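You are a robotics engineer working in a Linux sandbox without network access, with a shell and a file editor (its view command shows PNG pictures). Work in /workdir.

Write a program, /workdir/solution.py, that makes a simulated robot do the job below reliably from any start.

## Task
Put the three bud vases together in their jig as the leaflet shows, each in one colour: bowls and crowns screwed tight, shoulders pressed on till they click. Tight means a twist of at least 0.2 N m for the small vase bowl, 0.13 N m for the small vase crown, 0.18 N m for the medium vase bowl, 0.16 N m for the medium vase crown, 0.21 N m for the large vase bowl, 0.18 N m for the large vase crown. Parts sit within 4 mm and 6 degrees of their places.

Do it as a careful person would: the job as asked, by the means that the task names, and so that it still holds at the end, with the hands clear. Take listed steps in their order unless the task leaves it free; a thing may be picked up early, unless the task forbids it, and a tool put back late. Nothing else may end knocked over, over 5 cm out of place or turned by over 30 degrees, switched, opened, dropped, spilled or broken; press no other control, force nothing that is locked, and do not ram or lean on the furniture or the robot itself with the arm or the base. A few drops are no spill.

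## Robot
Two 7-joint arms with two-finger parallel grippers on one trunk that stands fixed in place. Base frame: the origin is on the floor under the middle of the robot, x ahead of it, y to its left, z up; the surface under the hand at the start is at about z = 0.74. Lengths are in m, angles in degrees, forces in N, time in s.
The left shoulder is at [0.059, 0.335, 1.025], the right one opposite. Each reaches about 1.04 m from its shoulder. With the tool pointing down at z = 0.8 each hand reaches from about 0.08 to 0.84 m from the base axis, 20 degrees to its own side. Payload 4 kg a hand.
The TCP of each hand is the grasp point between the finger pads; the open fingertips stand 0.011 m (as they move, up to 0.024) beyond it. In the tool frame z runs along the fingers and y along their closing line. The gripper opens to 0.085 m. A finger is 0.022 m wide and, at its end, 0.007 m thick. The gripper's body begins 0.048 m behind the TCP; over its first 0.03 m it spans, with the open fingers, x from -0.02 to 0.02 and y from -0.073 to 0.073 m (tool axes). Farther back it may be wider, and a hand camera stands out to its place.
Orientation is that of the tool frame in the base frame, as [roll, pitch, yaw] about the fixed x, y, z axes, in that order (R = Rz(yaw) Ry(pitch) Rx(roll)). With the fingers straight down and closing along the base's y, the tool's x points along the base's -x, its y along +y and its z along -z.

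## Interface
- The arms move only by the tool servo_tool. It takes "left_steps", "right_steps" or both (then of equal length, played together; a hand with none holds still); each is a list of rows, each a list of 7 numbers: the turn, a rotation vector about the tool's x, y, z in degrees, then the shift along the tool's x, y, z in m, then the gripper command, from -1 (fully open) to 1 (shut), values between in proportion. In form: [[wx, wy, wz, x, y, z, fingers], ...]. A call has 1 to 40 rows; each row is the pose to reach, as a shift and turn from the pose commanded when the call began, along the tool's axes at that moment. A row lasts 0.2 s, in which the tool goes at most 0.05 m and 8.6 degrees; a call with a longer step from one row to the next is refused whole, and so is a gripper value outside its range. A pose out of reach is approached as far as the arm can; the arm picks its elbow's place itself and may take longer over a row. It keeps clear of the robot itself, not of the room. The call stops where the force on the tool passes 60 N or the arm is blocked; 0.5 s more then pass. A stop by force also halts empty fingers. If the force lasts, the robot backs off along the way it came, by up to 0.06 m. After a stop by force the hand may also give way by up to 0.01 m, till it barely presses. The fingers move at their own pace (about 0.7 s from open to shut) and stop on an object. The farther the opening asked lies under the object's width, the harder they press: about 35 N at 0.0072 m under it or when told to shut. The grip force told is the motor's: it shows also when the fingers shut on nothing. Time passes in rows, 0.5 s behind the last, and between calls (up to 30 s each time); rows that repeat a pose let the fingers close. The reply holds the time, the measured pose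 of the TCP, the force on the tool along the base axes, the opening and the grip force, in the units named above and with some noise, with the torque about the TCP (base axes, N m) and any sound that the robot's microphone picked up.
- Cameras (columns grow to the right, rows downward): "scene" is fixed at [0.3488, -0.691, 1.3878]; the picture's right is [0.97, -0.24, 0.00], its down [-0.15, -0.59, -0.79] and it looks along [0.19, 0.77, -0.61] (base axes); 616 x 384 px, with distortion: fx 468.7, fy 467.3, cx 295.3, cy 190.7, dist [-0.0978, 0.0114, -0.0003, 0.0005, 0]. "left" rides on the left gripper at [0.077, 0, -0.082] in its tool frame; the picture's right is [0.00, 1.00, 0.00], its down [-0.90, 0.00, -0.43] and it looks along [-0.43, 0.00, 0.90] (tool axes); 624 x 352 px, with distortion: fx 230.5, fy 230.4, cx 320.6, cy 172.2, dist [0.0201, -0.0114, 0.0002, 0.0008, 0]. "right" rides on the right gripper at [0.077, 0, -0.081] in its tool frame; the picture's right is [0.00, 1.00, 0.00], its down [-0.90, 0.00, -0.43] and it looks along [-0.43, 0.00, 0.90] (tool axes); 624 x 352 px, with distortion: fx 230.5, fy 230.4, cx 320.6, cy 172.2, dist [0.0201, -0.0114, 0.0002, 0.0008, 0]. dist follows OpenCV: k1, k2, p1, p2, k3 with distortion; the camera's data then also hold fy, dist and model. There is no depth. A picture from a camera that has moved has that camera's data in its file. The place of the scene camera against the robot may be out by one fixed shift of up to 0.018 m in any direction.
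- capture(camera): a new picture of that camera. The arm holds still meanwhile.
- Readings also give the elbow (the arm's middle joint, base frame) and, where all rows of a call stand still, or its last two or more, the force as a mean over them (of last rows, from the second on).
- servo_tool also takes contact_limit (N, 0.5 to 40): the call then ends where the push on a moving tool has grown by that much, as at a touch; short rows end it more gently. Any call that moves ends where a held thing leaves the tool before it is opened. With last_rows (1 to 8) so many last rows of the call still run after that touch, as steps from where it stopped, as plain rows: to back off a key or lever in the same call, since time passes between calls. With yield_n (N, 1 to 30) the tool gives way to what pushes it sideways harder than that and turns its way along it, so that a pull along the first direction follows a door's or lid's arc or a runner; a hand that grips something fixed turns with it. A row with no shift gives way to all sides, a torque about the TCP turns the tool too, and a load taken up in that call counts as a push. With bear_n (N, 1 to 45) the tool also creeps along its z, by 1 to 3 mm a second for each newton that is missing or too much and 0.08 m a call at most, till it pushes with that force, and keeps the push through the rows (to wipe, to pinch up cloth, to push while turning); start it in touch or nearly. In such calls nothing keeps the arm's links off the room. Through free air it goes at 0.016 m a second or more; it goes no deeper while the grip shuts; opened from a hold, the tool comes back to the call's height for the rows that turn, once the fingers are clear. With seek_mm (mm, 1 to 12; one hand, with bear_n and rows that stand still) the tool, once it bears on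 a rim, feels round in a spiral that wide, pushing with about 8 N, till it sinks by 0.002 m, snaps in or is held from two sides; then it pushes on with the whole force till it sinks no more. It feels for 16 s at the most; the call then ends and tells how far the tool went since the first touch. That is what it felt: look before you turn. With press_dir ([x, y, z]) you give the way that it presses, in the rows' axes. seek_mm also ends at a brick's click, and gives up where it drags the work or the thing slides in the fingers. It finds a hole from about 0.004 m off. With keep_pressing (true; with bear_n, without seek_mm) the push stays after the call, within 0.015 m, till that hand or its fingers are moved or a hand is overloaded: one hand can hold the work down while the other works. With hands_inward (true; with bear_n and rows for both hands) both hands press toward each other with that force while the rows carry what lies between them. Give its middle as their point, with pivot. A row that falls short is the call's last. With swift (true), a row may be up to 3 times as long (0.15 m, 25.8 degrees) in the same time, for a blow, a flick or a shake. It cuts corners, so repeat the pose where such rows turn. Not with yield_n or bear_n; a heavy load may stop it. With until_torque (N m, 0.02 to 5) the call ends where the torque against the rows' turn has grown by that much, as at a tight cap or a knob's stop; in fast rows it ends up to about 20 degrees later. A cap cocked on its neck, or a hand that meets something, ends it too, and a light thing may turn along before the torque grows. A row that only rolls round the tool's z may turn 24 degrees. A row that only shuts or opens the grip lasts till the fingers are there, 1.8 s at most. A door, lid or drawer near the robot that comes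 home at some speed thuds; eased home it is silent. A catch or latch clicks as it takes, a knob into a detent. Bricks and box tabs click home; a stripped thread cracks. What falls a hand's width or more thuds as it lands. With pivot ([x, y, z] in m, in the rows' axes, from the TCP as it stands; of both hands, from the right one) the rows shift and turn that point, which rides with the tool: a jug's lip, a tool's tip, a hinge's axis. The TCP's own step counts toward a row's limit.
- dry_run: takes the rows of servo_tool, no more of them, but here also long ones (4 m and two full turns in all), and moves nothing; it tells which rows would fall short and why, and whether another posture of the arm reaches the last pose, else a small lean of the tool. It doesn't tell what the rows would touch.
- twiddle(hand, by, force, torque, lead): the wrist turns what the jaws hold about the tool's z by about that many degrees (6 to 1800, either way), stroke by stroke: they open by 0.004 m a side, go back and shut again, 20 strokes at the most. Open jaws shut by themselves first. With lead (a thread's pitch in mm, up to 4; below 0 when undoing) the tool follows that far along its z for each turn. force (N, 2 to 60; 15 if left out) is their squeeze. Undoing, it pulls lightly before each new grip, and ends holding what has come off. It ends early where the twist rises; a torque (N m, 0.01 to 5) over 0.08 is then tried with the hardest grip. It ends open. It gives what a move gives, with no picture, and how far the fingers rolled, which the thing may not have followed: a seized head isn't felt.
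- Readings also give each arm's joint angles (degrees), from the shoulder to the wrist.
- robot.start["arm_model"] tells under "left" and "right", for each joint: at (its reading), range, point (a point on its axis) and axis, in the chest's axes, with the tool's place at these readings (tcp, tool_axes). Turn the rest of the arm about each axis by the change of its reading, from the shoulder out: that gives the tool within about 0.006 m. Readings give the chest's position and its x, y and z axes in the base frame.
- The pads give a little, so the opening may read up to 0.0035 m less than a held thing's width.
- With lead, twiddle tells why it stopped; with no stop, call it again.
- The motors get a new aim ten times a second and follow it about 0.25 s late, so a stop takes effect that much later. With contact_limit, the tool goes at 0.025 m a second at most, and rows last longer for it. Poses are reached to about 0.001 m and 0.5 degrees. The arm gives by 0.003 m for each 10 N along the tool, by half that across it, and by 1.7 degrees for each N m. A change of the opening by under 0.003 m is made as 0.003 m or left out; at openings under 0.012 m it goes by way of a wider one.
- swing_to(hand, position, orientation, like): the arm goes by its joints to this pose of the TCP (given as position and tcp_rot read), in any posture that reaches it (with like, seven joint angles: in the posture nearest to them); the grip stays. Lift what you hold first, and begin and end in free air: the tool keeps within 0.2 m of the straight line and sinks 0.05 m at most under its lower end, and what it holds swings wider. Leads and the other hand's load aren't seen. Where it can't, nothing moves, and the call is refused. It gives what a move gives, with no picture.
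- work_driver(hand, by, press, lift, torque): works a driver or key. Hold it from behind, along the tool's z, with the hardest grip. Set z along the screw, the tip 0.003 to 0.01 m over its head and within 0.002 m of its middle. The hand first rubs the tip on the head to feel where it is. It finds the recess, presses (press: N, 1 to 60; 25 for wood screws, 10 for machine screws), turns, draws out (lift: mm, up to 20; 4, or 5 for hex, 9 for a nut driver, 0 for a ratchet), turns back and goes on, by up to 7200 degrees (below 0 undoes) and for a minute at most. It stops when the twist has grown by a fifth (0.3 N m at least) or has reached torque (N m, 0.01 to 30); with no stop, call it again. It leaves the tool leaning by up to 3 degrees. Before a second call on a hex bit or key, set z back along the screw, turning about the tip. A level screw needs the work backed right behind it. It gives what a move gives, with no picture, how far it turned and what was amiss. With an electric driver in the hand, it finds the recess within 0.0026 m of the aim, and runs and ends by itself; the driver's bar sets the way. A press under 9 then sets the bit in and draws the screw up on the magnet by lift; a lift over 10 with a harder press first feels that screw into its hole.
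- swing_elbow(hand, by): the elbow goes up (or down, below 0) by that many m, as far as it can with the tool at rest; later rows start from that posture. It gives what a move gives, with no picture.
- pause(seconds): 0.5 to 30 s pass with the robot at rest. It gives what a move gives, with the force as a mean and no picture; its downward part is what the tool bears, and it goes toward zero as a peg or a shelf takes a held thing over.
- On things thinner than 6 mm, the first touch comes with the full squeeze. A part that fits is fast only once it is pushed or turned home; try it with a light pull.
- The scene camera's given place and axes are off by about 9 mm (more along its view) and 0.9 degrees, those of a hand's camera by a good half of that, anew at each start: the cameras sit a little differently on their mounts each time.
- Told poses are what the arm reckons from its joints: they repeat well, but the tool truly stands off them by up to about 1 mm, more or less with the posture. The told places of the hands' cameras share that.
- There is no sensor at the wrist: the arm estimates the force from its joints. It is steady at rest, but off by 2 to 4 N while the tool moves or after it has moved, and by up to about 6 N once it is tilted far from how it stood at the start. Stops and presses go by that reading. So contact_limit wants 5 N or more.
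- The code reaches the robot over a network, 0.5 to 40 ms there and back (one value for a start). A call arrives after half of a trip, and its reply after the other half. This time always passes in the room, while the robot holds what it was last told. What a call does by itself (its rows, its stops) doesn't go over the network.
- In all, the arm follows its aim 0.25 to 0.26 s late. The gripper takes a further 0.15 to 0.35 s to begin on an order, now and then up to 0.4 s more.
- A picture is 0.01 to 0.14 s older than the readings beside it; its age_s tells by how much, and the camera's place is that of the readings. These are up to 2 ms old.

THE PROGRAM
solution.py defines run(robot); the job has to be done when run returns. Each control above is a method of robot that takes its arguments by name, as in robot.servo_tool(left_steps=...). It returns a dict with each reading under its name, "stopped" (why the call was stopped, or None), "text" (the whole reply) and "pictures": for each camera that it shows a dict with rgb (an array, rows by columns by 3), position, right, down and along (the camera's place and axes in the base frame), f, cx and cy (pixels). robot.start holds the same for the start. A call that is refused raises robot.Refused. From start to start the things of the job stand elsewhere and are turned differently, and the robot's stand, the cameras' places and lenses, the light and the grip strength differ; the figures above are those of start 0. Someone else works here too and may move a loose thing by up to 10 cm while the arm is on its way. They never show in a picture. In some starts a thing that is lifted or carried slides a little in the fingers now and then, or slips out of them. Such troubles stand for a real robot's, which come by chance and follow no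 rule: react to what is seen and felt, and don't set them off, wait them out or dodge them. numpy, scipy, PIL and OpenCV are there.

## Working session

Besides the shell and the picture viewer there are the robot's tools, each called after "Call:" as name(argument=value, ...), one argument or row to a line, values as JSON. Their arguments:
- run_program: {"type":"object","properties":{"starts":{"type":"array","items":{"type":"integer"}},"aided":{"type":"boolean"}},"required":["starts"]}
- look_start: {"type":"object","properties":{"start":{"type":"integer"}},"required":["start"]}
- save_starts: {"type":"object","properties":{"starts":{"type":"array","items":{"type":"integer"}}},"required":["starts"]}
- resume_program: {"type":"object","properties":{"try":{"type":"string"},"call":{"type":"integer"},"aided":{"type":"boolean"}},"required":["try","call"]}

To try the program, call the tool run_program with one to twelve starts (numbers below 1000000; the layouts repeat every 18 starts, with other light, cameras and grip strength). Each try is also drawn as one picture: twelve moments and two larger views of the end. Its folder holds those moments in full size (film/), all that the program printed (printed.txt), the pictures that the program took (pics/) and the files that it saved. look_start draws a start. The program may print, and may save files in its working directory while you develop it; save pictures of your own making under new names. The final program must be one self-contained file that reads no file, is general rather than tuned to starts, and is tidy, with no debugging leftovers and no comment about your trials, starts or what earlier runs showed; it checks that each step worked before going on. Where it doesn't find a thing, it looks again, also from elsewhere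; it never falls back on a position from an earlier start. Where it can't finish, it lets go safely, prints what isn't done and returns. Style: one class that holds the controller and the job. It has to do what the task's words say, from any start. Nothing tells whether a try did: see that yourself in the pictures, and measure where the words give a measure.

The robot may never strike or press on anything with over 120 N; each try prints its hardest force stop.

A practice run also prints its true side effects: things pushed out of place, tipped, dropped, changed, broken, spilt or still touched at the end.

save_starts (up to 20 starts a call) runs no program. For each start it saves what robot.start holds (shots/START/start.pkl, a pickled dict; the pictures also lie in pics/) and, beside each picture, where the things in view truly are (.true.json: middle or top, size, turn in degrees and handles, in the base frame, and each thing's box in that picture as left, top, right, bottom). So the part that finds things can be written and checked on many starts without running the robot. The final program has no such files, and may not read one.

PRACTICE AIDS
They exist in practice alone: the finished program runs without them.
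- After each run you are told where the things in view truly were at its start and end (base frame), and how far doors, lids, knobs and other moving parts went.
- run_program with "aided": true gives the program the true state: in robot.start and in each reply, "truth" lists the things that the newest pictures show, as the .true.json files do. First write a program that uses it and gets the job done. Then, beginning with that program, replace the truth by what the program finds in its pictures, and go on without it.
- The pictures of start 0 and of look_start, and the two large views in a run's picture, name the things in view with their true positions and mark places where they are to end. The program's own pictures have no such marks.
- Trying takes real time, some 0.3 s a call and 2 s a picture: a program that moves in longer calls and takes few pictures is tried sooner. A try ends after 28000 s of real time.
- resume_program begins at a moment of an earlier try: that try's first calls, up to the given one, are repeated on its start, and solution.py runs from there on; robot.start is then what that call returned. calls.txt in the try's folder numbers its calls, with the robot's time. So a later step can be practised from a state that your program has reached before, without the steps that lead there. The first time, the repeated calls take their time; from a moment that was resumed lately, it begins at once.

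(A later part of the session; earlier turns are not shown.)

```bash
cd /workdir && cat src/a_head.py src/b_move.py
```

```text
"""Puts three brass bud vases together in their wooden jig, in the order of the leaflet.

The hand cameras are calibrated on the jig's coloured dots.  The parts are found by fitting their
outlines and colour bands to pictures.  A part that is out of easy reach or does not stand upright is
first set down afresh; then it is taken from straight above, joined, and checked.
"""
import re
from collections import Counter
from contextlib import suppress
from functools import lru_cache
from itertools import islice, product
from types import SimpleNamespace

import cv2
import numpy as np
from scipy import ndimage
from scipy.optimize import least_squares
from scipy.spatial.transform import Rotation

MM = 0.001
TABLE = 0.74
SIDE = {"left": 1, "right": -1}
OTHER = {"left": "right", "right": "left"}
SIZES = ("small", "medium", "large")                      # red, green, blue
KINDS = ("foot", "stem", "bowl", "shoulder", "crown")     # the leaflet's order

# The jig, in its own frame: y runs from the blue pocket to the red one.
JIG_HALF = np.array([0.05, 0.15])
JIG_TOP, POCKET_FLOOR, POCKET_PITCH, DOT_RADIUS = 0.016, 0.010, 0.1, 0.012

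# Outlines as (height, radius) in mm, and the corners between which the colour band lies.
OUTLINES = {
    "foot": (
        [(11.2, 18.8), (14.9, 17.1), (19.5, 14.8), (23.2, 10.3), (29, 7.7), (29, 2.5), (54.8, 2.5)],
        [(11.6, 22), (13.9, 21.2), (20.7, 17), (26.9, 10.9), (32.5, 7.6), (32.5, 3), (60.9, 3)],
        [(11.8, 25), (13.7, 23.7), (19.8, 21.6), (28.2, 12.1), (35.7, 8.7), (35.7, 4), (67.6, 3.9)]),
    "stem": (
        [(0, 7), (3.3, 5.5), (7.5, 9.7), (9.6, 9.8), (11.8, 9.7), (15.9, 5.5), (19.2, 7)],
        [(0, 7.6), (3.9, 6), (8.8, 9.9), (11.4, 9.9), (14, 9.9), (18.9, 6), (22.8, 7.6)],
        [(0, 8.4), (4.5, 7.2), (10.2, 10.7), (13, 10.1), (15.8, 10.7), (21.5, 7.2), (26, 8.4)]),
    "bowl": (
        [(0, 7.8), (3, 8.7), (10.9, 14.4), (19.7, 20), (26.4, 22.1), (29.4, 21.9), (29.4, 20), (33.9, 18.4)],
        [(0, 9.8), (2.5, 10.2), (11.2, 17.2), (22.1, 23.1), (30.6, 26.1), (33.8, 26), (33.8, 24), (38.3, 22.6)],
        [(0, 11.1), (2.4, 12), (13.1, 19.2), (24.9, 25.6), (33.8, 29), (38.3, 30.1), (38.3, 28), (42.8, 26.6)]),
    "shoulder": (
        [(0, 21.8), (5.1, 21.5), (12.8, 20.3), (20.7, 14.9), (26.7, 9.3), (33, 8), (33, 5.9), (38.9, 5.6)],
        [(0, 25.8), (6.9, 25.1), (14.6, 23.9), (22.2, 18.5), (30.6, 11), (38, 9.7), (38, 7.1), (43.9, 7)],
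        [(0, 29.5), (7.6, 28.9), (17.9, 26.4), (25.3, 21.2), (34.5, 12.3), (42.3, 11.4), (42.3, 8), (48.3, 8.5)]),
    "crown": (
        [(0, 7.9), (2, 9.1), (2.2, 9.3), (5.2, 9.9), (9.5, 6.6), (17.2, 9.7), (23, 13.5), (26.8, 18.3)],
        [(0, 9.1), (1.3, 9.6), (4.9, 10.8), (5.4, 10.4), (10, 7.8), (19.1, 11.8), (25.5, 16), (30, 21.7)],
        [(0, 9.4), (1.2, 9.9), (4.8, 11.3), (5.7, 11.6), (10.6, 8.7), (21.2, 13.5), (29, 18.6), (33.6, 24.8)]),
}
BANDS = {"foot": (1, 2), "stem": (2, 4), "bowl": (3, 4), "shoulder": (1, 2), "crown": (1, 2)}
HEX_FLATS = (0.043, 0.050, 0.057)

# In mm for each size: where the next part sits, and where the fingers may take hold (the first is to join it).
STEPS = {"foot": (29.7, 32.6, 35.7), "stem": (19.4, 23.2, 26.3), "bowl": (29.4, 33.7, 38.3),
         "shoulder": (33.3, 38.4, 42.6)}
GRIPS = {"foot": ((46, 51, 56), (6, 6, 6)), "stem": ((9.6, 11.4, 13),), "bowl": ((27.5, 32, 36),),
         "shoulder": ((6.5, 7, 7.5), (9, 10, 11)), "crown": ((26, 29, 32.5), (4, 4, 4))}
GRIP_DEPTH = {"foot": 10, "stem": 6, "bowl": 9, "shoulder": 4, "crown": 9}      # mm from there to the fingertips
STEADY = {"foot": 30, "stem": 16, "bowl": 16, "shoulder": 32, "crown": 16}      # the tilt from which it rights itself

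# Room around a grip, from ample to snug: (cost, margin to things in m, margin to the leaflet in cells, snug).
CLEARANCES = ((0, 0.02, 5, False), (0.8, 0.012, 4, False), (2.5, 0.004, 2, False), (3.5, 0.002, 1, True))

# In mm: how far above its seat a part rests before it is driven home, and by how much more at the most.
TRAVEL = {"foot": (0, 0, 0), "stem": (0, 0, 0), "bowl": (2.4, 2.8, 3.9), "shoulder": (1.3, 1.3, 1.5),
          "crown": (1.6, 1.6, 2.8)}
SLACK = {"foot": 1.5, "stem": 8, "bowl": 1.5, "shoulder": 1.5, "crown": 1.5}
TIGHT = {"bowl": (0.2, 0.18, 0.21), "crown": (0.13, 0.16, 0.18)}                # N m
THREAD = {"bowl": 1080, "crown": 720}                                           # degrees from its start to tight
LEADS = (0.8, 1.0, 1.25)                                                        # mm a turn
START_TURN = 100                  # degrees by which a thread is started before the first new grip

WRIST = 0.3095                    # from the TCP back to the wrist's middle
EYE = np.array([0.077, 0, -0.082])
FITTINGS = (([0.03, -0.018, -0.112], [0.102, 0.018, -0.07]), ([0.03, -0.047, -0.165], [0.078, 0.047, -0.122]),
            ([-0.06, -0.018, -0.12], [-0.035, 0.018, -0.078]))      # the camera and the housings on the wrist
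OPEN = 0.085
PITCHES = (-35, 60)               # how far the tool may lean over the table
MOST_ROLL = 35                    # and how far to its side
ASIDE = np.array([-0.065, 0, 0])  # from here, in the tool's frame, the camera sees a seat past the held part
CELL, MAP_CORNER, MAP_SHAPE = 0.004, np.array([0, -0.9]), (300, 450)            # the map of the bench
LEAFLET_TOP, LEAFLET_SLOPE = 0.29, 2.0                                          # the most that it is high and steep
FAINT, VIVID = 0.13, 0.9          # the range of colour strength that marks a part
ATTEMPTS = 16                     # for each part
PATIENCE = 3300                   # s for the whole job


def frame(position=(0, 0, 0), turn=(0, 0, 0)):
    """A 4 x 4 pose from a position and a rotation vector in degrees."""
    pose = np.eye(4)
    pose[:3, :3] = cv2.Rodrigues(np.radians(np.array(turn, float)))[0]
    pose[:3, 3] = position
    return pose


def turn_of(pose):
    """A pose's rotation vector in degrees."""
    return Rotation.from_matrix(pose[:3, :3]).as_rotvec(degrees=True)


def apply(pose, points):
    return np.asarray(points) @ pose[:3, :3].T + pose[:3, 3]


def shifted(pose, shift):
    return frame(shift) @ pose


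def tilt_of(pose):
    """How far a part's axis is from upright, in degrees."""
    return np.degrees(np.arccos(np.clip(pose[2, 2], -1, 1)))


def wrap(angle):
    return (angle + 180) % 360 - 180


def heading(vector):
    return np.degrees(np.arctan2(vector[1], vector[0]))


def tool_pose(position, yaw, pitch=0, roll=0):
    """The tool with its camera toward yaw.  A pitch above 0 raises the camera; a roll slopes the closing line."""
    return frame(position, [0, 0, yaw]) @ frame(turn=[180 + roll, 0, 0]) @ frame(turn=[0, pitch, 0])


def spun(pose, axis, angle):
    """A pose turned about the z axis of another one."""
    return axis @ frame(turn=[0, 0, angle]) @ np.linalg.inv(axis) @ pose


def yaw_of(tool):
    return heading(tool[:3, 1]) + 90


def pitch_of(tool):
    return np.degrees(np.arctan2(tool[2, 0], -tool[2, 2]))


def roll_of(tool):
    return -np.degrees(np.arcsin(tool[2, 1]))


def tip_reach(width):
    """How far the fingertips stand beyond the TCP at this opening."""
    return -0.029 + 0.053 * np.sqrt(1 - ((width / 2 - 0.005) / 0.057) ** 2)


def gripper_boxes(width):
    """The fingers and their links as (low corner, high corner) in the tool's frame."""
    tip, half = tip_reach(width), width / 2
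    boxes = [([-0.011, half, tip - 0.038], [0.011, half + 0.008, tip]),
             ([-0.012, half + 0.005, tip - 0.040], [0.012, half + 0.015, tip - 0.006]),
             ([-0.016, half - 0.002, tip - 0.060], [0.016, half + 0.032, tip - 0.036]),
             ([-0.020, 0, -0.078], [0.020, 0.073, -0.048])]
    boxes = np.array(boxes)
    return np.concatenate([boxes, boxes * [1, -1, 1]])


@lru_cache(maxsize=None)
def gripper_points(width):
    """Points all over the gripper, its camera and the wrist, in the tool's frame."""
    wrist = [circle(12) * 0.045 - [0, 0, back] for back in np.linspace(0.078, WRIST, 8)]
    return np.concatenate([box_points(box, 0.016) for box in gripper_boxes(width)] + wrist
                          + [box_points(box, 0.025) for box in FITTINGS])


def box_points(box, step):
    """A lattice of points that fills a box."""
    ticks = [np.linspace(a, b, int(np.ceil(abs(b - a) / step)) + 1) for a, b in zip(*box)]
    return np.stack(np.meshgrid(*ticks), -1).reshape(-1, 3)


def cells(points):
    """The map's rows and columns under these points."""
    return tuple(np.clip(np.int32((points[..., i] - MAP_CORNER[i]) / CELL + 0.5), 0, MAP_SHAPE[i] - 1) for i in (0, 1))


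def middle(part, pose):
    return apply(pose, [0, 0, part.height / 2])


def circle(count):
    angle = np.linspace(0, 2 * np.pi, count, endpoint=False)
    return np.c_[np.cos(angle), np.sin(angle), np.zeros(count)]


def disc(radius):
    return cv2.getStructuringElement(cv2.MORPH_ELLIPSE, (2 * radius + 1, 2 * radius + 1))


def sample(image, pixels):
    pixels = np.asarray(pixels, np.float32)
    return cv2.remap(image, pixels[..., 0], pixels[..., 1], cv2.INTER_LINEAR, borderMode=cv2.BORDER_CONSTANT)




class VaseAssembler:
    """The robot's controller and the job.  A step that does not work raises RuntimeError."""

    def __init__(self, robot):
        self.robot = robot
        self.troubles = (RuntimeError, ValueError, robot.Refused)
        self.reading = robot.start
        self.arm = {hand: {key: np.array(value) for key, value in robot.start["arm_model"][hand].items()}
                    for hand in SIDE}
        self.chest = frame(robot.start["chest position"])
        self.shoulder = {hand: apply(self.chest, self.arm[hand]["point"][1]) for hand in SIDE}
        self.opening = {hand: OPEN for hand in SIDE}
        self.mount = {hand: np.eye(4) for hand in SIDE}     # correction of the camera's told pose
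        self.jig = {}                                       # the jig's pose as each hand measures it
        self.parts = [self.make_part(kind, size) for kind in KINDS for size in range(3)]
        self.play = np.zeros((3, 3))                        # how far each vase stands off its pocket's middle
        self.abandoned = []                                 # the parts that were given up
        self.bench = np.zeros(MAP_SHAPE)                    # the views' votes for bare table
        self.ground = np.zeros(MAP_SHAPE, bool)             # the table's top, with what lies on it
        self.backdrop = np.zeros(MAP_SHAPE)                 # the heights of the leaflet and the wall behind it
        self.wall = self.shoulder["left"][1] + 0.145        # how far to the left there is room for certain
        self.busy = None                                    # the hand that is away from its rest
        self.load = None                                    # the part in that hand
        self.trail = None                                   # where a missing part was last

    # ------------------------------------------------------------------ the arms

    def tool(self, hand):
        pose = frame(self.reading[hand + "_position"])
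        pose[:3, :3] = Rotation.from_euler("xyz", self.reading[hand + "_tcp_rot"], degrees=True).as_matrix()
        return pose

    def width(self, hand):
        return self.reading[hand + "_gripper_width"]

    def angles(self, hand):
        return np.array(self.reading[hand + "_joint angles"])

    def near(self, hand, pose, distance, angle):
        miss = np.linalg.inv(pose) @ self.tool(hand)
        return np.linalg.norm(miss[:3, 3]) < distance and np.linalg.norm(turn_of(miss)) < angle

    def bearing(self, hand, point):
        """The direction from the shoulder to a point: at this yaw the wrist is in the middle of its range."""
        return heading(point - self.shoulder[hand])

    def stretch(self, hand, pose):
        """The distance from the shoulder to the wrist at this pose of the tool."""
        return np.linalg.norm(apply(pose, [0, 0, -WRIST]) - self.shoulder[hand])

    def within_reach(self, hand, pose, limit=0.69):
        """This pose, drawn level toward the shoulder as far as needed."""
        inward = (self.shoulder[hand] - apply(pose, [0, 0, -WRIST])) * [1, 1, 0]
        while self.stretch(hand, pose) > limit:
            pose = shifted(pose, inward * 0.01)
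        return pose

    def rest_pose(self, hand):
        beside = self.jig[hand][1, 3] + 0.36 * SIDE[hand]
        place = [0.42, min(beside, self.wall - 0.16)] if hand == "left" else [0.31, min(beside, -0.48)]
        return tool_pose([*place, TABLE + 0.3], 0)

    def linkage(self, hand, angles):
        """The tool's pose at these joint angles, with a point on each joint's axis and the axes' directions."""
        arm, link, points, axes = self.arm[hand], self.chest, [], []
        for point, axis, angle in zip(arm["point"], arm["axis"], angles - arm["at"]):
            points.append(apply(link, point))
            axes.append(link[:3, :3] @ axis)
            joint = frame(turn=axis * angle)
            joint[:3, 3] = point - joint[:3, :3] @ point
            link = link @ joint
        tool = frame(arm["tcp"])
        tool[:3, :3] = arm["tool_axes"].T
        return link @ tool, np.array(points), np.array(axes)

    def follow(self, hand, way, angles, spare):
        """The joint angles after a way; None if the arm would meet a stop, the wall or the resting arm on it.

        A plan asks for spare room, so that the move is still possible when it comes to it.
        """
        (low, high), resting, least = self.arm[hand]["range"].T, self.rest_pose(OTHER[hand])[:2, 3], None
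        for pose in [*way, way[-1]]:
            tool, points, axes = self.linkage(hand, angles)
            limbs = np.array([points[3], points[5], tool[:3, 3], apply(tool, EYE)])
            joints = np.r_[np.minimum(angles - low, high - angles) - 4, 75 - abs(angles[4])] - 6 * spare
            gaps = np.r_[self.wall - limbs[:, 1] - [0.118, 0.085, 0.055, 0.065], limbs[0, 2] - TABLE - 0.29,
                         np.linalg.norm(limbs[:, :2] - resting, axis=1) - [0.19, 0.19, 0.21, 0.17]] - 0.01 * spare
            room = np.r_[np.radians(joints), gaps]
            least = np.minimum(room, 0) - 0.005 if least is None else least
            jacobian = np.r_[np.cross(axes, tool[:3, 3] - points).T, axes.T]
            miss = np.r_[pose[:3, 3] - tool[:3, 3], np.radians(turn_of(pose @ np.linalg.inv(tool)))]
            step = np.degrees(jacobian.T @ np.linalg.solve(jacobian @ jacobian.T + 1e-5 * np.eye(6), miss))
            if (room < least).any() or abs(step).max() > 32 - 6 * spare:
                return None
            angles = angles + step
        return angles

    def between(self, hand, poses, step=0.04):
        """The way along these poses in small steps, without its first pose; the wrist keeps off its stop."""
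        marks = [np.r_[pose[:3, 3], wrap(yaw_of(pose) - self.bearing(hand, pose[:3, 3])), pitch_of(pose), roll_of(pose)]
                 for pose in poses]
        way = []
        for a, b in zip(marks, marks[1:]):
            yaws = [c[3] + self.bearing(hand, c[:3]) for c in np.linspace(a, b, 7)]
            turn = np.hypot(6 * abs(wrap(np.diff(yaws))).max() + abs(b[5] - a[5]), b[4] - a[4])
            count = int(np.ceil(max(np.linalg.norm(b[:3] - a[:3]) / step, turn / 7) - 0.01))
            steps = np.linspace(a, b, count + 1)[1:]
            way += [tool_pose(c[:3], c[3] + self.bearing(hand, c[:3]), *c[4:]) for c in steps]
        return way or poses[-1:]

    def servo(self, hand, poses, **options):
        """One call of the arm; returns why it stopped early, or None."""
        back, fingers = np.linalg.inv(self.tool(hand)), 1 - 2 * self.opening[hand] / OPEN
        rows = [[*map(float, turn_of(back @ pose)), *map(float, (back @ pose)[:3, 3]), float(fingers)] for pose in poses]
        self.reading = self.robot.servo_tool(**{hand + "_steps": rows}, **options)
        if self.load and ("left the tool" in self.reading["text"] or self.width(hand) < self.load.width / 2):
            part, self.load = self.load, None
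            part.pose = frame([*self.tool(hand)[:2, 3], TABLE])
            raise self.lose(part, "slipped out of the fingers")
        return self.reading["stopped"]

    def move(self, hand, *poses, step=0.04):
        """Move through free air by way of these poses, and come to rest."""
        way = self.between(hand, [self.tool(hand), *poses], step) + [poses[-1]] * 2
        for first in range(0, len(way), 40):
            rows = way[first:first + 40]
            stopped = self.servo(hand, rows)
            if not stopped and not self.near(hand, rows[-1], 0.003, 2):
                stopped = self.servo(hand, rows[-1:] * 2)
            if stopped or not self.near(hand, rows[-1], 0.006, 4):
                raise RuntimeError(stopped or "the arm fell short")

    def settle(self, hand, pose):
        """Go to a pose close by, and trim away what the joints' friction leaves."""
        self.move(hand, pose, step=0.02)
        for _ in range(3):
            if not self.near(hand, pose, 0.0004, 0.4):
                self.servo(hand, [pose] * 2)

    def lower(self, hand, pose, limit, step):
        """Go slowly toward a pose; returns whether the tool touched something on the way."""
        way = self.between(hand, [self.tool(hand), pose], step) + [pose]
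        return any(self.servo(hand, way[first:first + 40], contact_limit=limit) for first in range(0, len(way), 40))

    def grip(self, hand, opening):
        self.opening[hand] = min(opening, OPEN)
        self.servo(hand, [self.tool(hand)] * 3)

    def unwind(self, hand):
        """Turn the wrist to the middle of its range."""
        roll = SIDE[hand] * self.angles(hand)[6]
        self.servo(hand, [self.tool(hand) @ frame(turn=[0, 0, -angle]) for angle in np.linspace(0, roll, 13)[1:]])

    def swing(self, hand, pose):
        """Go to an upright pose by the joints, and end with the elbow over the line from shoulder to wrist."""
        bearing = self.bearing(hand, pose[:3, 3])
        like = [-SIDE[hand] * bearing, 20, 0, 88, 0, 72, -SIDE[hand] * wrap(yaw_of(pose) - bearing)]
        orientation = Rotation.from_matrix(pose[:3, :3]).as_euler("xyz", degrees=True)
        self.reading = self.robot.swing_to(hand=hand, position=pose[:3, 3].tolist(), orientation=orientation.tolist(),
                                           like=[float(angle) for angle in like])

    def square_up(self, hand):
        """With the tool upright in free air, bring a strayed elbow back; where it cannot, the posture stays."""
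        tool = self.tool(hand)
        turn = wrap(yaw_of(tool) - self.bearing(hand, tool[:3, 3]))
        if tilt_of(tool) > 177 and abs(SIDE[hand] * self.angles(hand)[2] - 0.25 * turn) > 20:
            with suppress(self.robot.Refused):
                self.swing(hand, tool)

    # ------------------------------------------------------------------ ways over the bench

    def known(self, *but):
        """The parts whose places are known and that are not in the hand."""
        return [part for part in self.parts if part.pose is not None and part not in (self.load, *but)]

    def relief(self, margin, floor=0.0, skip=()):
        """A map of how high things stand on the bench, each grown by a margin."""
        heights = np.full(MAP_SHAPE, TABLE + floor)
        things = [apply(part.pose, part.skin) for part in self.known(*skip)]
        things += [apply(self.seat(part), part.skin) for part in self.missing() if self.trail is not None]
        things += [apply(self.jig["left"], box_points(box, 1))
                   for box in ([[*-JIG_HALF, 0], [*JIG_HALF, JIG_TOP]], [[-0.012, -0.172, 0], [0.012, 0.172, 0.004]])]
        for points in sorted(things, key=lambda points: points[:, 2].max()):
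            hull = cv2.convexHull(np.stack(cells(points)[::-1], 1))
            top = max(points[:, 2].max() + margin, TABLE + floor)
            cv2.fillConvexPoly(heights, hull, top)
            cv2.polylines(heights, [hull], True, top, max(2 * round(margin / CELL), 1))
        return heights

    def walled(self, relief, spare):
        """A relief with the leaflet and the wall on it, grown by so many cells."""
        return np.maximum(TABLE + cv2.dilate(self.backdrop, disc(spare)), relief)

    @staticmethod
    def rise(relief, points):
        """How far these points have to be raised to clear a relief."""
        return (relief[cells(points)] - points[..., 2]).max(-1)

    def raised(self, way, relief, points):
        """A way lifted, in one arch, until these points of the tool clear a relief."""
        heights = np.array([pose[2, 3] for pose in way])
        needed = heights + self.rise(relief, np.array([apply(pose, points) for pose in way]))
        needed = np.maximum(heights, np.r_[needed[0], ndimage.maximum_filter1d(needed, 3)[1:-1], needed[-1]])
        needed = np.minimum(np.maximum.accumulate(needed), np.maximum.accumulate(needed[::-1])[::-1])
        return [shifted(pose, [0, 0, lift]) for pose, lift in zip(way, needed - heights)]

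    def route(self, hand, start, angles, goal, width, load=None, spare=0):
        """A way to a pose, or to just above it, clear of all things, and the joint angles at its end; or None.

        A load is given as the part and its pose in the tool's frame; it is carried low.
        """
        points = gripper_points(round(width, 3))
        if load:
            points = np.r_[points, apply(load[1], load[0].skin[::5])]
            relief = self.relief(0.016, 0.075 if self.missing() else 0.02, load[:1])
        else:
            relief = self.relief(0.024, 0.085)
        halfway = self.between(hand, [start, goal])
        halfway, across = halfway[(len(halfway) - 1) // 2], np.cross(goal[:3, 3] - start[:3, 3], [0, 0, 1])
        detours = [shifted(halfway, bend * across) for bend in (0, -0.2, 0.2, -0.4, 0.4)]
        detours += [tool_pose(end[:3, 3] - [back, 0, 0], yaw, pitch_of(end)) for end in (start, goal)
                    for back in (0.05, 0.14) for yaw in (yaw_of(end), self.bearing(hand, end[:3, 3]))]
        ways = [[start] + self.between(hand, [start, detour, goal], 0.02 if load else 0.03) for detour in detours]
        for margin in (4, 0):
            walled = self.walled(relief, margin + spare)
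            raised = [self.raised(way, walled, points) for way in ways]
            for way in sorted(raised, key=lambda way: sum(pose[2, 3] - TABLE for pose in way)
                              * (1 if way is raised[0] else 1.15)):
                end = self.follow(hand, self.between(hand, [start, *way]), angles, spare)
                if end is not None:
                    return way, end
        return None

    def travel(self, hand, goal):
        """Go to a pose, or to just above it, with the other hand at rest; returns whether there was a way."""
        if self.busy == OTHER[hand]:
            self.park()
        self.busy = hand
        route = self.route(hand, self.tool(hand), self.angles(hand), goal, max(self.width(hand), self.opening[hand]),
                           self.load and (self.load, self.load.held))
        if route:
            self.move(hand, *route[0], step=0.025 if self.load else 0.04)
        return bool(route)

    def park(self):
        """Take the busy hand to its rest; out of an awkward posture, it draws back, rises and swings there."""
        hand = self.busy
        if hand:
            rest = self.rest_pose(hand)
            if not self.travel(hand, rest):
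                tool = self.tool(hand)
                above = self.within_reach(hand, shifted(tool, [0, 0, max(rest[2, 3] - tool[2, 3], 0)]))
                self.servo(hand, self.between(hand, [tool, shifted(tool, [0, 0, 0.08]), above])[:40])
                self.swing(hand, rest)
            self.square_up(hand)
            self.busy = None
```

```bash
cd /workdir && cat src/c_jig.py src/d_see.py
```

```text
    # ------------------------------------------------------------------ pictures

    def look(self, hand):
        return self.make_view(hand, self.robot.capture(camera=hand)["pictures"][hand])

    def make_view(self, hand, picture):
        """A picture with its camera, and with the state of the hand that took it."""
        told = frame(picture["position"])
        told[:3, :3] = Rotation.from_matrix(np.c_[picture["right"], picture["down"], picture["along"]]).as_matrix()
        view = SimpleNamespace(hand=hand, told=told, lens=picture, tool=self.tool(hand), width=self.width(hand),
                               load=[(self.load, self.tool(hand) @ self.load.held)] if self.load else [])
        self.orient(view)
        return view

    def orient(self, view):
        """Give a view its calibrated camera, and mark the pixels that the gripper leaves free."""
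        view.camera = view.told @ self.mount[view.hand]
        view.free = np.ones(view.lens["rgb"].shape[:2], np.uint8)
        for box in gripper_boxes(view.width):
            corners = self.project(view, apply(view.tool, box_points(box, 1)))
            cv2.fillConvexPoly(view.free, cv2.convexHull(np.int32(corners)), 0)
        view.free = cv2.erode(view.free, disc(4), borderValue=0)
        self.balance(view)
        if self.jig:
            self.segment(view)

    def balance(self, view):
        """Balance a view's colours so that the table is a neutral grey."""
        lens, (rows, columns) = view.lens, np.indices(view.free.shape)[:, :270:3, ::3]
        rays = np.dstack([columns - lens["cx"], rows - lens["cy"], 0 * rows + lens["f"]]) @ view.camera[:3, :3].T
        spots = view.camera[:3, 3] + rays * (TABLE - view.camera[2, 3]) / np.minimum(rays[..., 2:], -1)
        colours = np.float32(lens["rgb"][rows, columns])
        high = colours.max(2)
        dull = (np.ptp(colours, axis=2) < 0.27 * high) & (high < 165) & (view.free[rows, columns] > 0)
        choices = dull & self.ground[cells(spots)], dull & (rows < 200), rows < 200
        grey = np.median(colours[next(choice for choice in choices if choice.sum() > 600)], axis=0) + 0.5
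        view.grey, view.white = grey.mean(), 255 * grey.mean() / grey.max()
        view.rgb = np.minimum(np.float32(lens["rgb"]) / grey * view.grey, view.white)

    @staticmethod
    def project(view, points, camera=None):
        camera = view.camera if camera is None else camera
        local = (points - camera[:3, 3]) @ camera[:3, :3]
        x, y = (local[..., i] / np.maximum(local[..., 2], 1e-3) for i in (0, 1))
        k1, k2, p1, p2, k3 = view.lens.get("dist", np.zeros(5))
        r = np.minimum(x * x + y * y, 3)
        gain = 1 + r * (k1 + r * (k2 + r * k3))
        u = x * gain + 2 * p1 * x * y + p2 * (r + 2 * np.minimum(x * x, 3))
        v = y * gain + 2 * p2 * x * y + p1 * (r + 2 * np.minimum(y * y, 3))
        return np.stack([view.lens["cx"] + view.lens["f"] * u,
                         view.lens["cy"] + view.lens.get("fy", view.lens["f"]) * v], -1)

    # ------------------------------------------------------------------ the jig and the cameras' mounts

    @staticmethod
    def dot(size):
        return np.array([0, (1 - size) * POCKET_PITCH, POCKET_FLOOR])

    def spot_jig(self, view):
        """The jig's rough pose from one picture, or None: a wooden oblong with its three dots in a row."""
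        cell = 0.003
        x, y = np.meshgrid(np.arange(0.2, 1.0, cell), np.arange(-0.6, 0.6, cell), indexing="ij")
        pixels = self.project(view, np.dstack([x, y, 0 * x + TABLE + JIG_TOP]))
        r, g, b = np.moveaxis(sample(view.rgb, pixels) + 1, 2, 0)
        seen = sample(view.free, pixels) > 0
        wood = np.float32(seen & (r > 1.15 * g) & (g > 1.1 * b) & (g - b < 1.2 * (r - g)))
        bare = np.float32(seen & (np.ptp([r, g, b], axis=0) < 0.2 * r))
        blue = np.float32(seen & (b > 1.2 * r))
        offsets = np.dstack(np.meshgrid(*[np.arange(-60, 61) * cell] * 2, indexing="ij"))
        best = (0, None)
        for yaw in range(0, 360, 4):
            local = offsets @ frame(turn=[0, 0, yaw])[:2, :2]
            beyond = (abs(local) - JIG_HALF).max(2)
            board, rim = np.float32(beyond < 0), np.float32((beyond > 0) & (beyond < 0.02))
            end = np.float32(np.linalg.norm(local - self.dot(2)[:2], axis=2) < 0.02)
            score = sum(cv2.filter2D(image, -1, kernel, borderType=cv2.BORDER_CONSTANT) for image, kernel in (
                (wood - bare, (board - rim) / board.sum()), (blue, 0.2 * end / end.sum())))
            at = np.unravel_index(score.argmax(), score.shape)
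            if score[at] > best[0]:
                best = (score[at], frame([x[at], y[at], TABLE], [0, 0, yaw]))
        return best[1] if best[0] > 0.9 else None

    def dot_edges(self, view, jig, size):
        """Pixels on the edge of one pocket's dot, with their normals; None if it is not seen whole."""
        cell, ring = 0.001, circle(36)
        offsets = np.dstack(np.meshgrid(*[np.arange(-47, 48) * cell] * 2, [0], indexing="ij")).reshape(95, 95, 3)
        centre = apply(jig, self.dot(size))
        pixels = self.project(view, centre + offsets)
        colour, seen = sample(view.rgb, pixels) + 1, sample(view.free, pixels) > 0
        if seen.mean() < 0.5:
            return None
        colour /= np.linalg.norm(colour, axis=2, keepdims=True)
        unlike = np.float32(np.linalg.norm(colour - np.median(colour[seen], axis=0), axis=2) > 0.15)
        radius = np.linalg.norm(offsets[30:-30, 30:-30], axis=2)
        shape = np.float32(radius < DOT_RADIUS) - np.float32((radius > DOT_RADIUS) & (radius < 0.017))
        score = cv2.matchTemplate(unlike, shape, cv2.TM_CCORR) / (shape > 0).sum()
        if score.max() < 0.65:
            return None
        centre = centre + offsets[17:-17, 17:-17][np.unravel_index(score.argmax(), score.shape)]
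        if not sample(view.free, self.project(view, centre + ring[None] * DOT_RADIUS)).all():
            return None
        outline = self.project(view, centre + ring * DOT_RADIUS)
        normals = self.project(view, centre + ring * DOT_RADIUS * 1.01) - outline
        normals /= np.linalg.norm(normals, axis=1, keepdims=True)
        steps = np.arange(-4.5, 4.6, 0.25)
        strips = sample(view.rgb, outline[:, None] + normals[:, None] * steps[:, None])
        change, steps = np.linalg.norm(strips[:, 8:] - strips[:, :-8], axis=2), steps[4:-4]
        weight = np.clip(change - 0.6 * change.max(1, keepdims=True), 1e-6, None)
        weight *= abs(steps - steps[change.argmax(1)][:, None]) < 1.6
        return outline + normals * ((weight * steps).sum(1) / weight.sum(1))[:, None], normals

    def solve_mount(self, hand, views):
        """Fit the camera's mount and the jig's pose to the dots; returns whether they agree well."""
        def unpack(p):
            return frame(p[:3] * MM, p[3:6]), shifted(jig @ frame(turn=[0, 0, p[8]]), [p[6] * MM, p[7] * MM, 0])

        def misses(p):
            mount, pose = unpack(p)
            rim = circle(36) * (DOT_RADIUS + p[9] * MM)
            return np.array([((self.project(view, apply(pose, self.dot(size)) + rim, view.told @ mount) - edge)
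                              * normals).sum(1) for view, size, edge, normals in found])

        loose = np.array([6, 6, 6, 0.7, 0.7, 0.7, 30, 30, 10, 0.5])
        for _ in range(2):
            jig, p = self.jig[hand], np.zeros(10)
            found = [(view, size, self.dot_edges(view, jig, size)) for view in views for size in range(3)]
            found = [(view, size, *edges) for view, size, edges in found if edges]
            if len(found) < 8:
                return False
            for scale in (3, 0.4):
                p = least_squares(lambda q: np.r_[misses(q).ravel(), q / loose], p, loss="soft_l1", f_scale=scale).x
            self.mount[hand], self.jig[hand] = unpack(p)
            for view in views:
                self.orient(view)
        return (np.median(abs(misses(p)), axis=1) < 0.5).sum() >= 8

    def find_jig(self):
        """Find the jig roughly, from the first pictures or else from further ones."""
        def views():
            yield from [self.make_view(hand, self.robot.start["pictures"][hand]) for hand in SIDE]
            for hand, side in SIDE.items():
                self.unwind(hand)
                home = self.tool(hand)
                for x, y in ((0.45, 0.15), (0.58, 0.15), (0.45, 0.3)):
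                    self.move(hand, tool_pose([x, y * side, TABLE + 0.28], 0, 15))
                    view = self.look(hand)
                    self.move(hand, home)
                    yield view

        for view in views():
            jig = self.spot_jig(view)
            if jig is not None:
                self.jig = {hand: jig for hand in SIDE}
                return
        raise RuntimeError("the jig was not found")

    def calibrate(self, hand):
        """Look at the jig from all round until the camera's mount is known; returns the views."""
        views, centre = [], self.jig[hand][:3, 3]
        for yaw, height in ((0, 0.20), (-110, 0.11), (-40, 0.16), (40, 0.11), (110, 0.17),
                            (70, 0.20), (20, 0.13), (-20, 0.11), (-80, 0.15)):
            pose = tool_pose(centre + [0, 0, height], yaw + self.bearing(hand, centre)) @ frame([-0.02, 0, 0])
            if self.travel(hand, self.within_reach(hand, pose, 0.68)):
                views.append(self.look(hand))
                if len(views) >= 5 and self.solve_mount(hand, views):
                    return views
        raise RuntimeError(f"the {hand} camera could not be calibrated")

    # ------------------------------------------------------------------ seeing parts

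    @staticmethod
    def make_part(kind, size):
        """A part as a pile of rings about its z axis, from its underside up."""
        outline = np.array(OUTLINES[kind][size]) * MM
        band = outline[BANDS[kind], 0]
        rings = [circle(36) * radius + [0, 0, height] for height, radius in [outline[0], *outline, outline[-1]]]
        if kind == "foot":
            hexagon = circle(36) * HEX_FLATS[size] / 2 / np.cos(np.radians((np.arange(36)[:, None] * 10 + 30) % 60 - 30))
            rings = [hexagon + [0, 0, MM], hexagon + [0, 0, outline[0, 0]]] + rings
        rings = np.array(rings)
        levels = (rings[1:, 0, 2] + rings[:-1, 0, 2]) / 2
        skin = np.concatenate([np.linspace(a, b, 2 + int(np.linalg.norm(b - a, axis=1).max() / 0.003))
                               for a, b in zip(rings, rings[1:])]).reshape(-1, 3)
        return SimpleNamespace(kind=kind, size=size, name=f"{SIZES[size]} vase {kind}", rings=rings, levels=levels,
                               banded=(levels > band[0]) & (levels < band[1]), skin=skin,
                               height=rings[-1, 0, 2], radius=np.linalg.norm(skin[:, :2], axis=1).max(),
                               pose=None, held=None, width=None, tried=[], offers=0, turned=0, clicked=False,
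                               joined=False)

    def draw(self, view, placed, box, fine=4):
        """How parts, given as (part, pose), would look within a box of pixels: body and band, from 0 to 1."""
        left, top, right, bottom = box
        canvas = np.zeros(((bottom - top) * fine, (right - left) * fine, 2), np.uint8)
        slices = []
        for part, pose in placed:
            pixels = (self.project(view, apply(pose, part.rings)) - [left - 0.5, top - 0.5]) * fine - 0.5
            pixels = np.int32(np.clip(pixels, -1e4, 1e4) * 8)
            eye = apply(np.linalg.inv(pose), view.camera[:3, 3])[2]
            slices += [(abs(level - eye), pixels[i:i + 2].reshape(-1, 2), 255 * int(part.banded[i]))
                       for i, level in enumerate(part.levels)]
        for _, points, band in sorted(slices, key=lambda entry: -entry[0]):
            cv2.fillConvexPoly(canvas, cv2.convexHull(points), (255, band), shift=3)
        return np.float32(cv2.resize(canvas, (right - left, bottom - top), interpolation=cv2.INTER_AREA)) / 255

    def cover(self, view, points, grow=0):
        """The pixels within the outline of a convex thing."""
        mask = np.zeros(view.rgb.shape[:2], np.uint8)
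        points = points[(points - view.camera[:3, 3]) @ view.camera[:3, 2] > 0.02]
        if len(points):
            cv2.fillConvexPoly(mask, cv2.convexHull(np.int32(self.project(view, points).round())), 1)
        return cv2.dilate(mask, disc(grow)) > 0

    def dots(self, view):
        """The pixels of the coloured dots in the pockets that are still empty."""
        mask = np.zeros(view.rgb.shape[:2], bool)
        for foot in self.parts[:3]:
            if not self.on_seat(foot):
                mask |= self.cover(view, apply(self.jig[view.hand], self.dot(foot.size) + circle(12) * 0.015))
        return mask

    def segment(self, view):
        """Mark how much of each pixel shows a part, how much a red, green or blue band, and what is bare table."""
        r, g, b = np.moveaxis(cv2.GaussianBlur(view.rgb, (0, 0), 0.8) / view.grey, 2, 0)
        light, chroma = (r + g + b) / 3, np.ptp([r, g, b], axis=0)
        bright = min(1.55, 185 / view.grey)
        pale = cv2.morphologyEx(np.uint8((light > bright) & (chroma < 0.2 * light)), cv2.MORPH_CLOSE, disc(2))
        _, patches, stats, _ = cv2.connectedComponentsWithStats(cv2.morphologyEx(pale, cv2.MORPH_OPEN, disc(3)))
        paper = np.zeros_like(pale)
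        for label in np.flatnonzero(stats[1:, cv2.CC_STAT_AREA] > 4000) + 1:
            cv2.fillConvexPoly(paper, cv2.convexHull(cv2.findNonZero(np.uint8(patches == label))), 1)
        view.clear = (view.free > 0) & (cv2.dilate(paper, disc(2)) == 0)
        view.table = view.clear & (chroma < 0.16 * light) & (light > 0.45) & (light < bright)

        jig = self.jig[view.hand]
        wood = self.cover(view, apply(jig, box_points([[-0.05, -0.175, 0], [0.05, 0.175, JIG_TOP]], 0.02)), 3)
        tabs = wood & ~self.cover(view, apply(jig, box_points([[*-JIG_HALF, 0], [*JIG_HALF, JIG_TOP]], 0.02)), 3)
        white = view.white / view.grey
        clipped = wood & (r > 0.96 * white) & (g < 0.93 * white)      # wood there is redder than it shows
        yellow = (g - b) - 1.05 * np.maximum(r - g, clipped * 1.2 * np.minimum(g - b, 0.3 * g))
        brass = np.where(wood & ~(tabs & (light > 0.9)), 3.2 * yellow - 0.1 * light,
                         (r - b - 0.1 * light) * ((yellow > 0.02 * light) | (b < 0.58 * r)))
        dyed = [np.uint8(strength > 0.1) for strength in
                (r - g - 2.2 * abs(g - b), 2.5 * np.minimum(g - r, 3 * (g - b)) - 0.1 * light, b - r - 0.15 * light)]
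        colour = np.maximum(brass, chroma * cv2.dilate(np.max(dyed, axis=0), disc(1)))
        glint = np.maximum(light - 0.95 * bright, 0) * cv2.dilate(np.uint8(colour > 0.25), disc(5))
        glint *= view.free * (~wood | (b > 0.75 * r))
        strength = np.clip(np.maximum(colour, 0) + glint, 0, VIVID) * (paper == 0)
        solid = cv2.morphologyEx(np.uint8(strength > FAINT), cv2.MORPH_CLOSE, disc(2))
        solid = cv2.morphologyEx(np.uint8(ndimage.binary_fill_holes(solid)), cv2.MORPH_OPEN, disc(1))
        edge = strength / np.maximum(cv2.dilate(strength, disc(2)), 2 * FAINT)
        view.body = np.maximum(edge * cv2.dilate(solid, disc(2)), cv2.erode(solid, disc(2)))
        view.bands = np.zeros_like(view.rgb)
        for size, hue in enumerate((r - 1.9 * g + 0.9 * b, g - r, b - r)):
            low, high = cv2.erode(hue, disc(2)), cv2.dilate(hue, disc(2))
            view.bands[..., size] = np.maximum((hue - low) / (high - low + 0.02) * cv2.dilate(dyed[size], disc(2)),
                                               cv2.erode(dyed[size], disc(1))) * view.body

    def window(self, view, placed, others):
        """What a view shows about these parts, with a weight that leaves out what hides or crowds them."""
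        points = np.concatenate([apply(pose, part.skin[::5]) for part, pose in placed])
        depth = (points - view.camera[:3, 3]) @ view.camera[:3, 2]
        if depth.min() < 0.03:
            return None
        pixels, scale = self.project(view, points), view.lens["f"] / depth.mean()
        margin = int(0.007 * scale) + 2
        low = np.maximum(np.int32(pixels.min(0)) - margin, 0)
        high = np.minimum(np.int32(pixels.max(0)) + margin + 1, view.body.shape[::-1])
        if (high - low).min() < 2 * margin:
            return None
        box, cut = (*low, *high), np.s_[low[1]:high[1], low[0]:high[0]]
        shape = np.uint8(self.draw(view, placed, box, 1)[..., 0])
        weight = view.clear[cut] & (cv2.dilate(shape, disc(margin)) > 0)
        near = [entry for entry in view.load if entry[0] is not placed[0][0]]
        for part in others:
            if np.linalg.norm(part.pose[:2, 3] - points[0, :2]) < 0.2:
                if (middle(part, part.pose) - view.camera[:3, 3]) @ view.camera[:3, 2] > 0.06:
                    near.append((part, part.pose))
                else:
                    weight &= ~self.cover(view, apply(part.pose, part.skin[::5]), 3)[cut]
        weight &= cv2.dilate(self.draw(view, near, box, 1)[..., 0], disc(3)) == 0
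        weight &= ~self.dots(view)[cut]
        seen = (weight * shape).sum() / max(cv2.contourArea(cv2.convexHull(np.float32(pixels))), 1)
        if seen < 0.25:
            return None
        return SimpleNamespace(view=view, box=box, scale=scale, size=placed[0][0].size,
                               weight=np.float32(weight)[..., None], body=view.body[cut], bands=view.bands[cut])

    def fit(self, placed, views, loose, others=(), axes=None, blurs=(2.5, 0.8)):
        """Move parts of one colour, as one piece, until they cover what the views show of them.

        loose tells how far they may shift (mm) along the axes and turn (degrees) about them.  Returns the
        motion and the likeness, which is 1 at best and None where no view shows the parts.
        """
        loose = np.array(loose, float)
        free = np.flatnonzero(loose)
        pivot = frame(np.mean([middle(part, pose) for part, pose in placed], axis=0))
        pivot[:3, :3] = np.eye(3) if axes is None else axes[:3, :3]

        def motion(p):
            return pivot @ frame(p[:3] * MM, p[3:]) @ np.linalg.inv(pivot)

        def moved(p):
            return [(part, motion(p) @ pose) for part, pose in placed]

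        def misses(p, blur):
            layers = [(self.draw(w.view, moved(p), w.box, 4 if w.scale < 1000 else 2)
                       - np.dstack([w.body, w.bands[..., w.size]])) * w.weight for w in windows]
            return np.concatenate([cv2.GaussianBlur(layer, (0, 0), max(blur * MM * w.scale, 0.8)).ravel()
                                   for layer, w in zip(layers, windows)])

        p = np.zeros(6)
        for blur in blurs:
            windows = [w for w in (self.window(view, moved(p), others) for view in views) if w]
            if not windows:
                return np.eye(4), None
            for _ in range(7 * bool(len(free))):
                miss = misses(p, blur)
                nudges = np.diag([0.4] * 3 + [1.5] * 3)[free] * blur
                slopes = np.array([(misses(p + nudge, blur) - misses(p - nudge, blur)) / (2 * nudge.sum())
                                   for nudge in nudges])
                stiff = np.diag(3 / loose[free] ** 2)
                step = np.linalg.solve(slopes @ slopes.T + stiff, -slopes @ miss - stiff @ p[free])
                p[free] += step
                if (abs(step) < 0.2 * nudges.sum(1)).all():
                    break
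        return motion(p), self.likeness(moved(p), windows)

    def likeness(self, placed, windows):
        """How well parts of one colour explain what the windows show: 1 at best."""
        wrong = area = 0
        for w in windows:
            model = self.draw(w.view, placed, w.box, 2)
            bands = model[..., 1:] * (np.arange(3) == w.size)
            wrong += (abs(np.dstack([model[..., 0] - w.body, bands - w.bands])) * w.weight).sum()
            area += (model[..., :1] * w.weight).sum()
        return 1 - wrong / max(area, 1)
```

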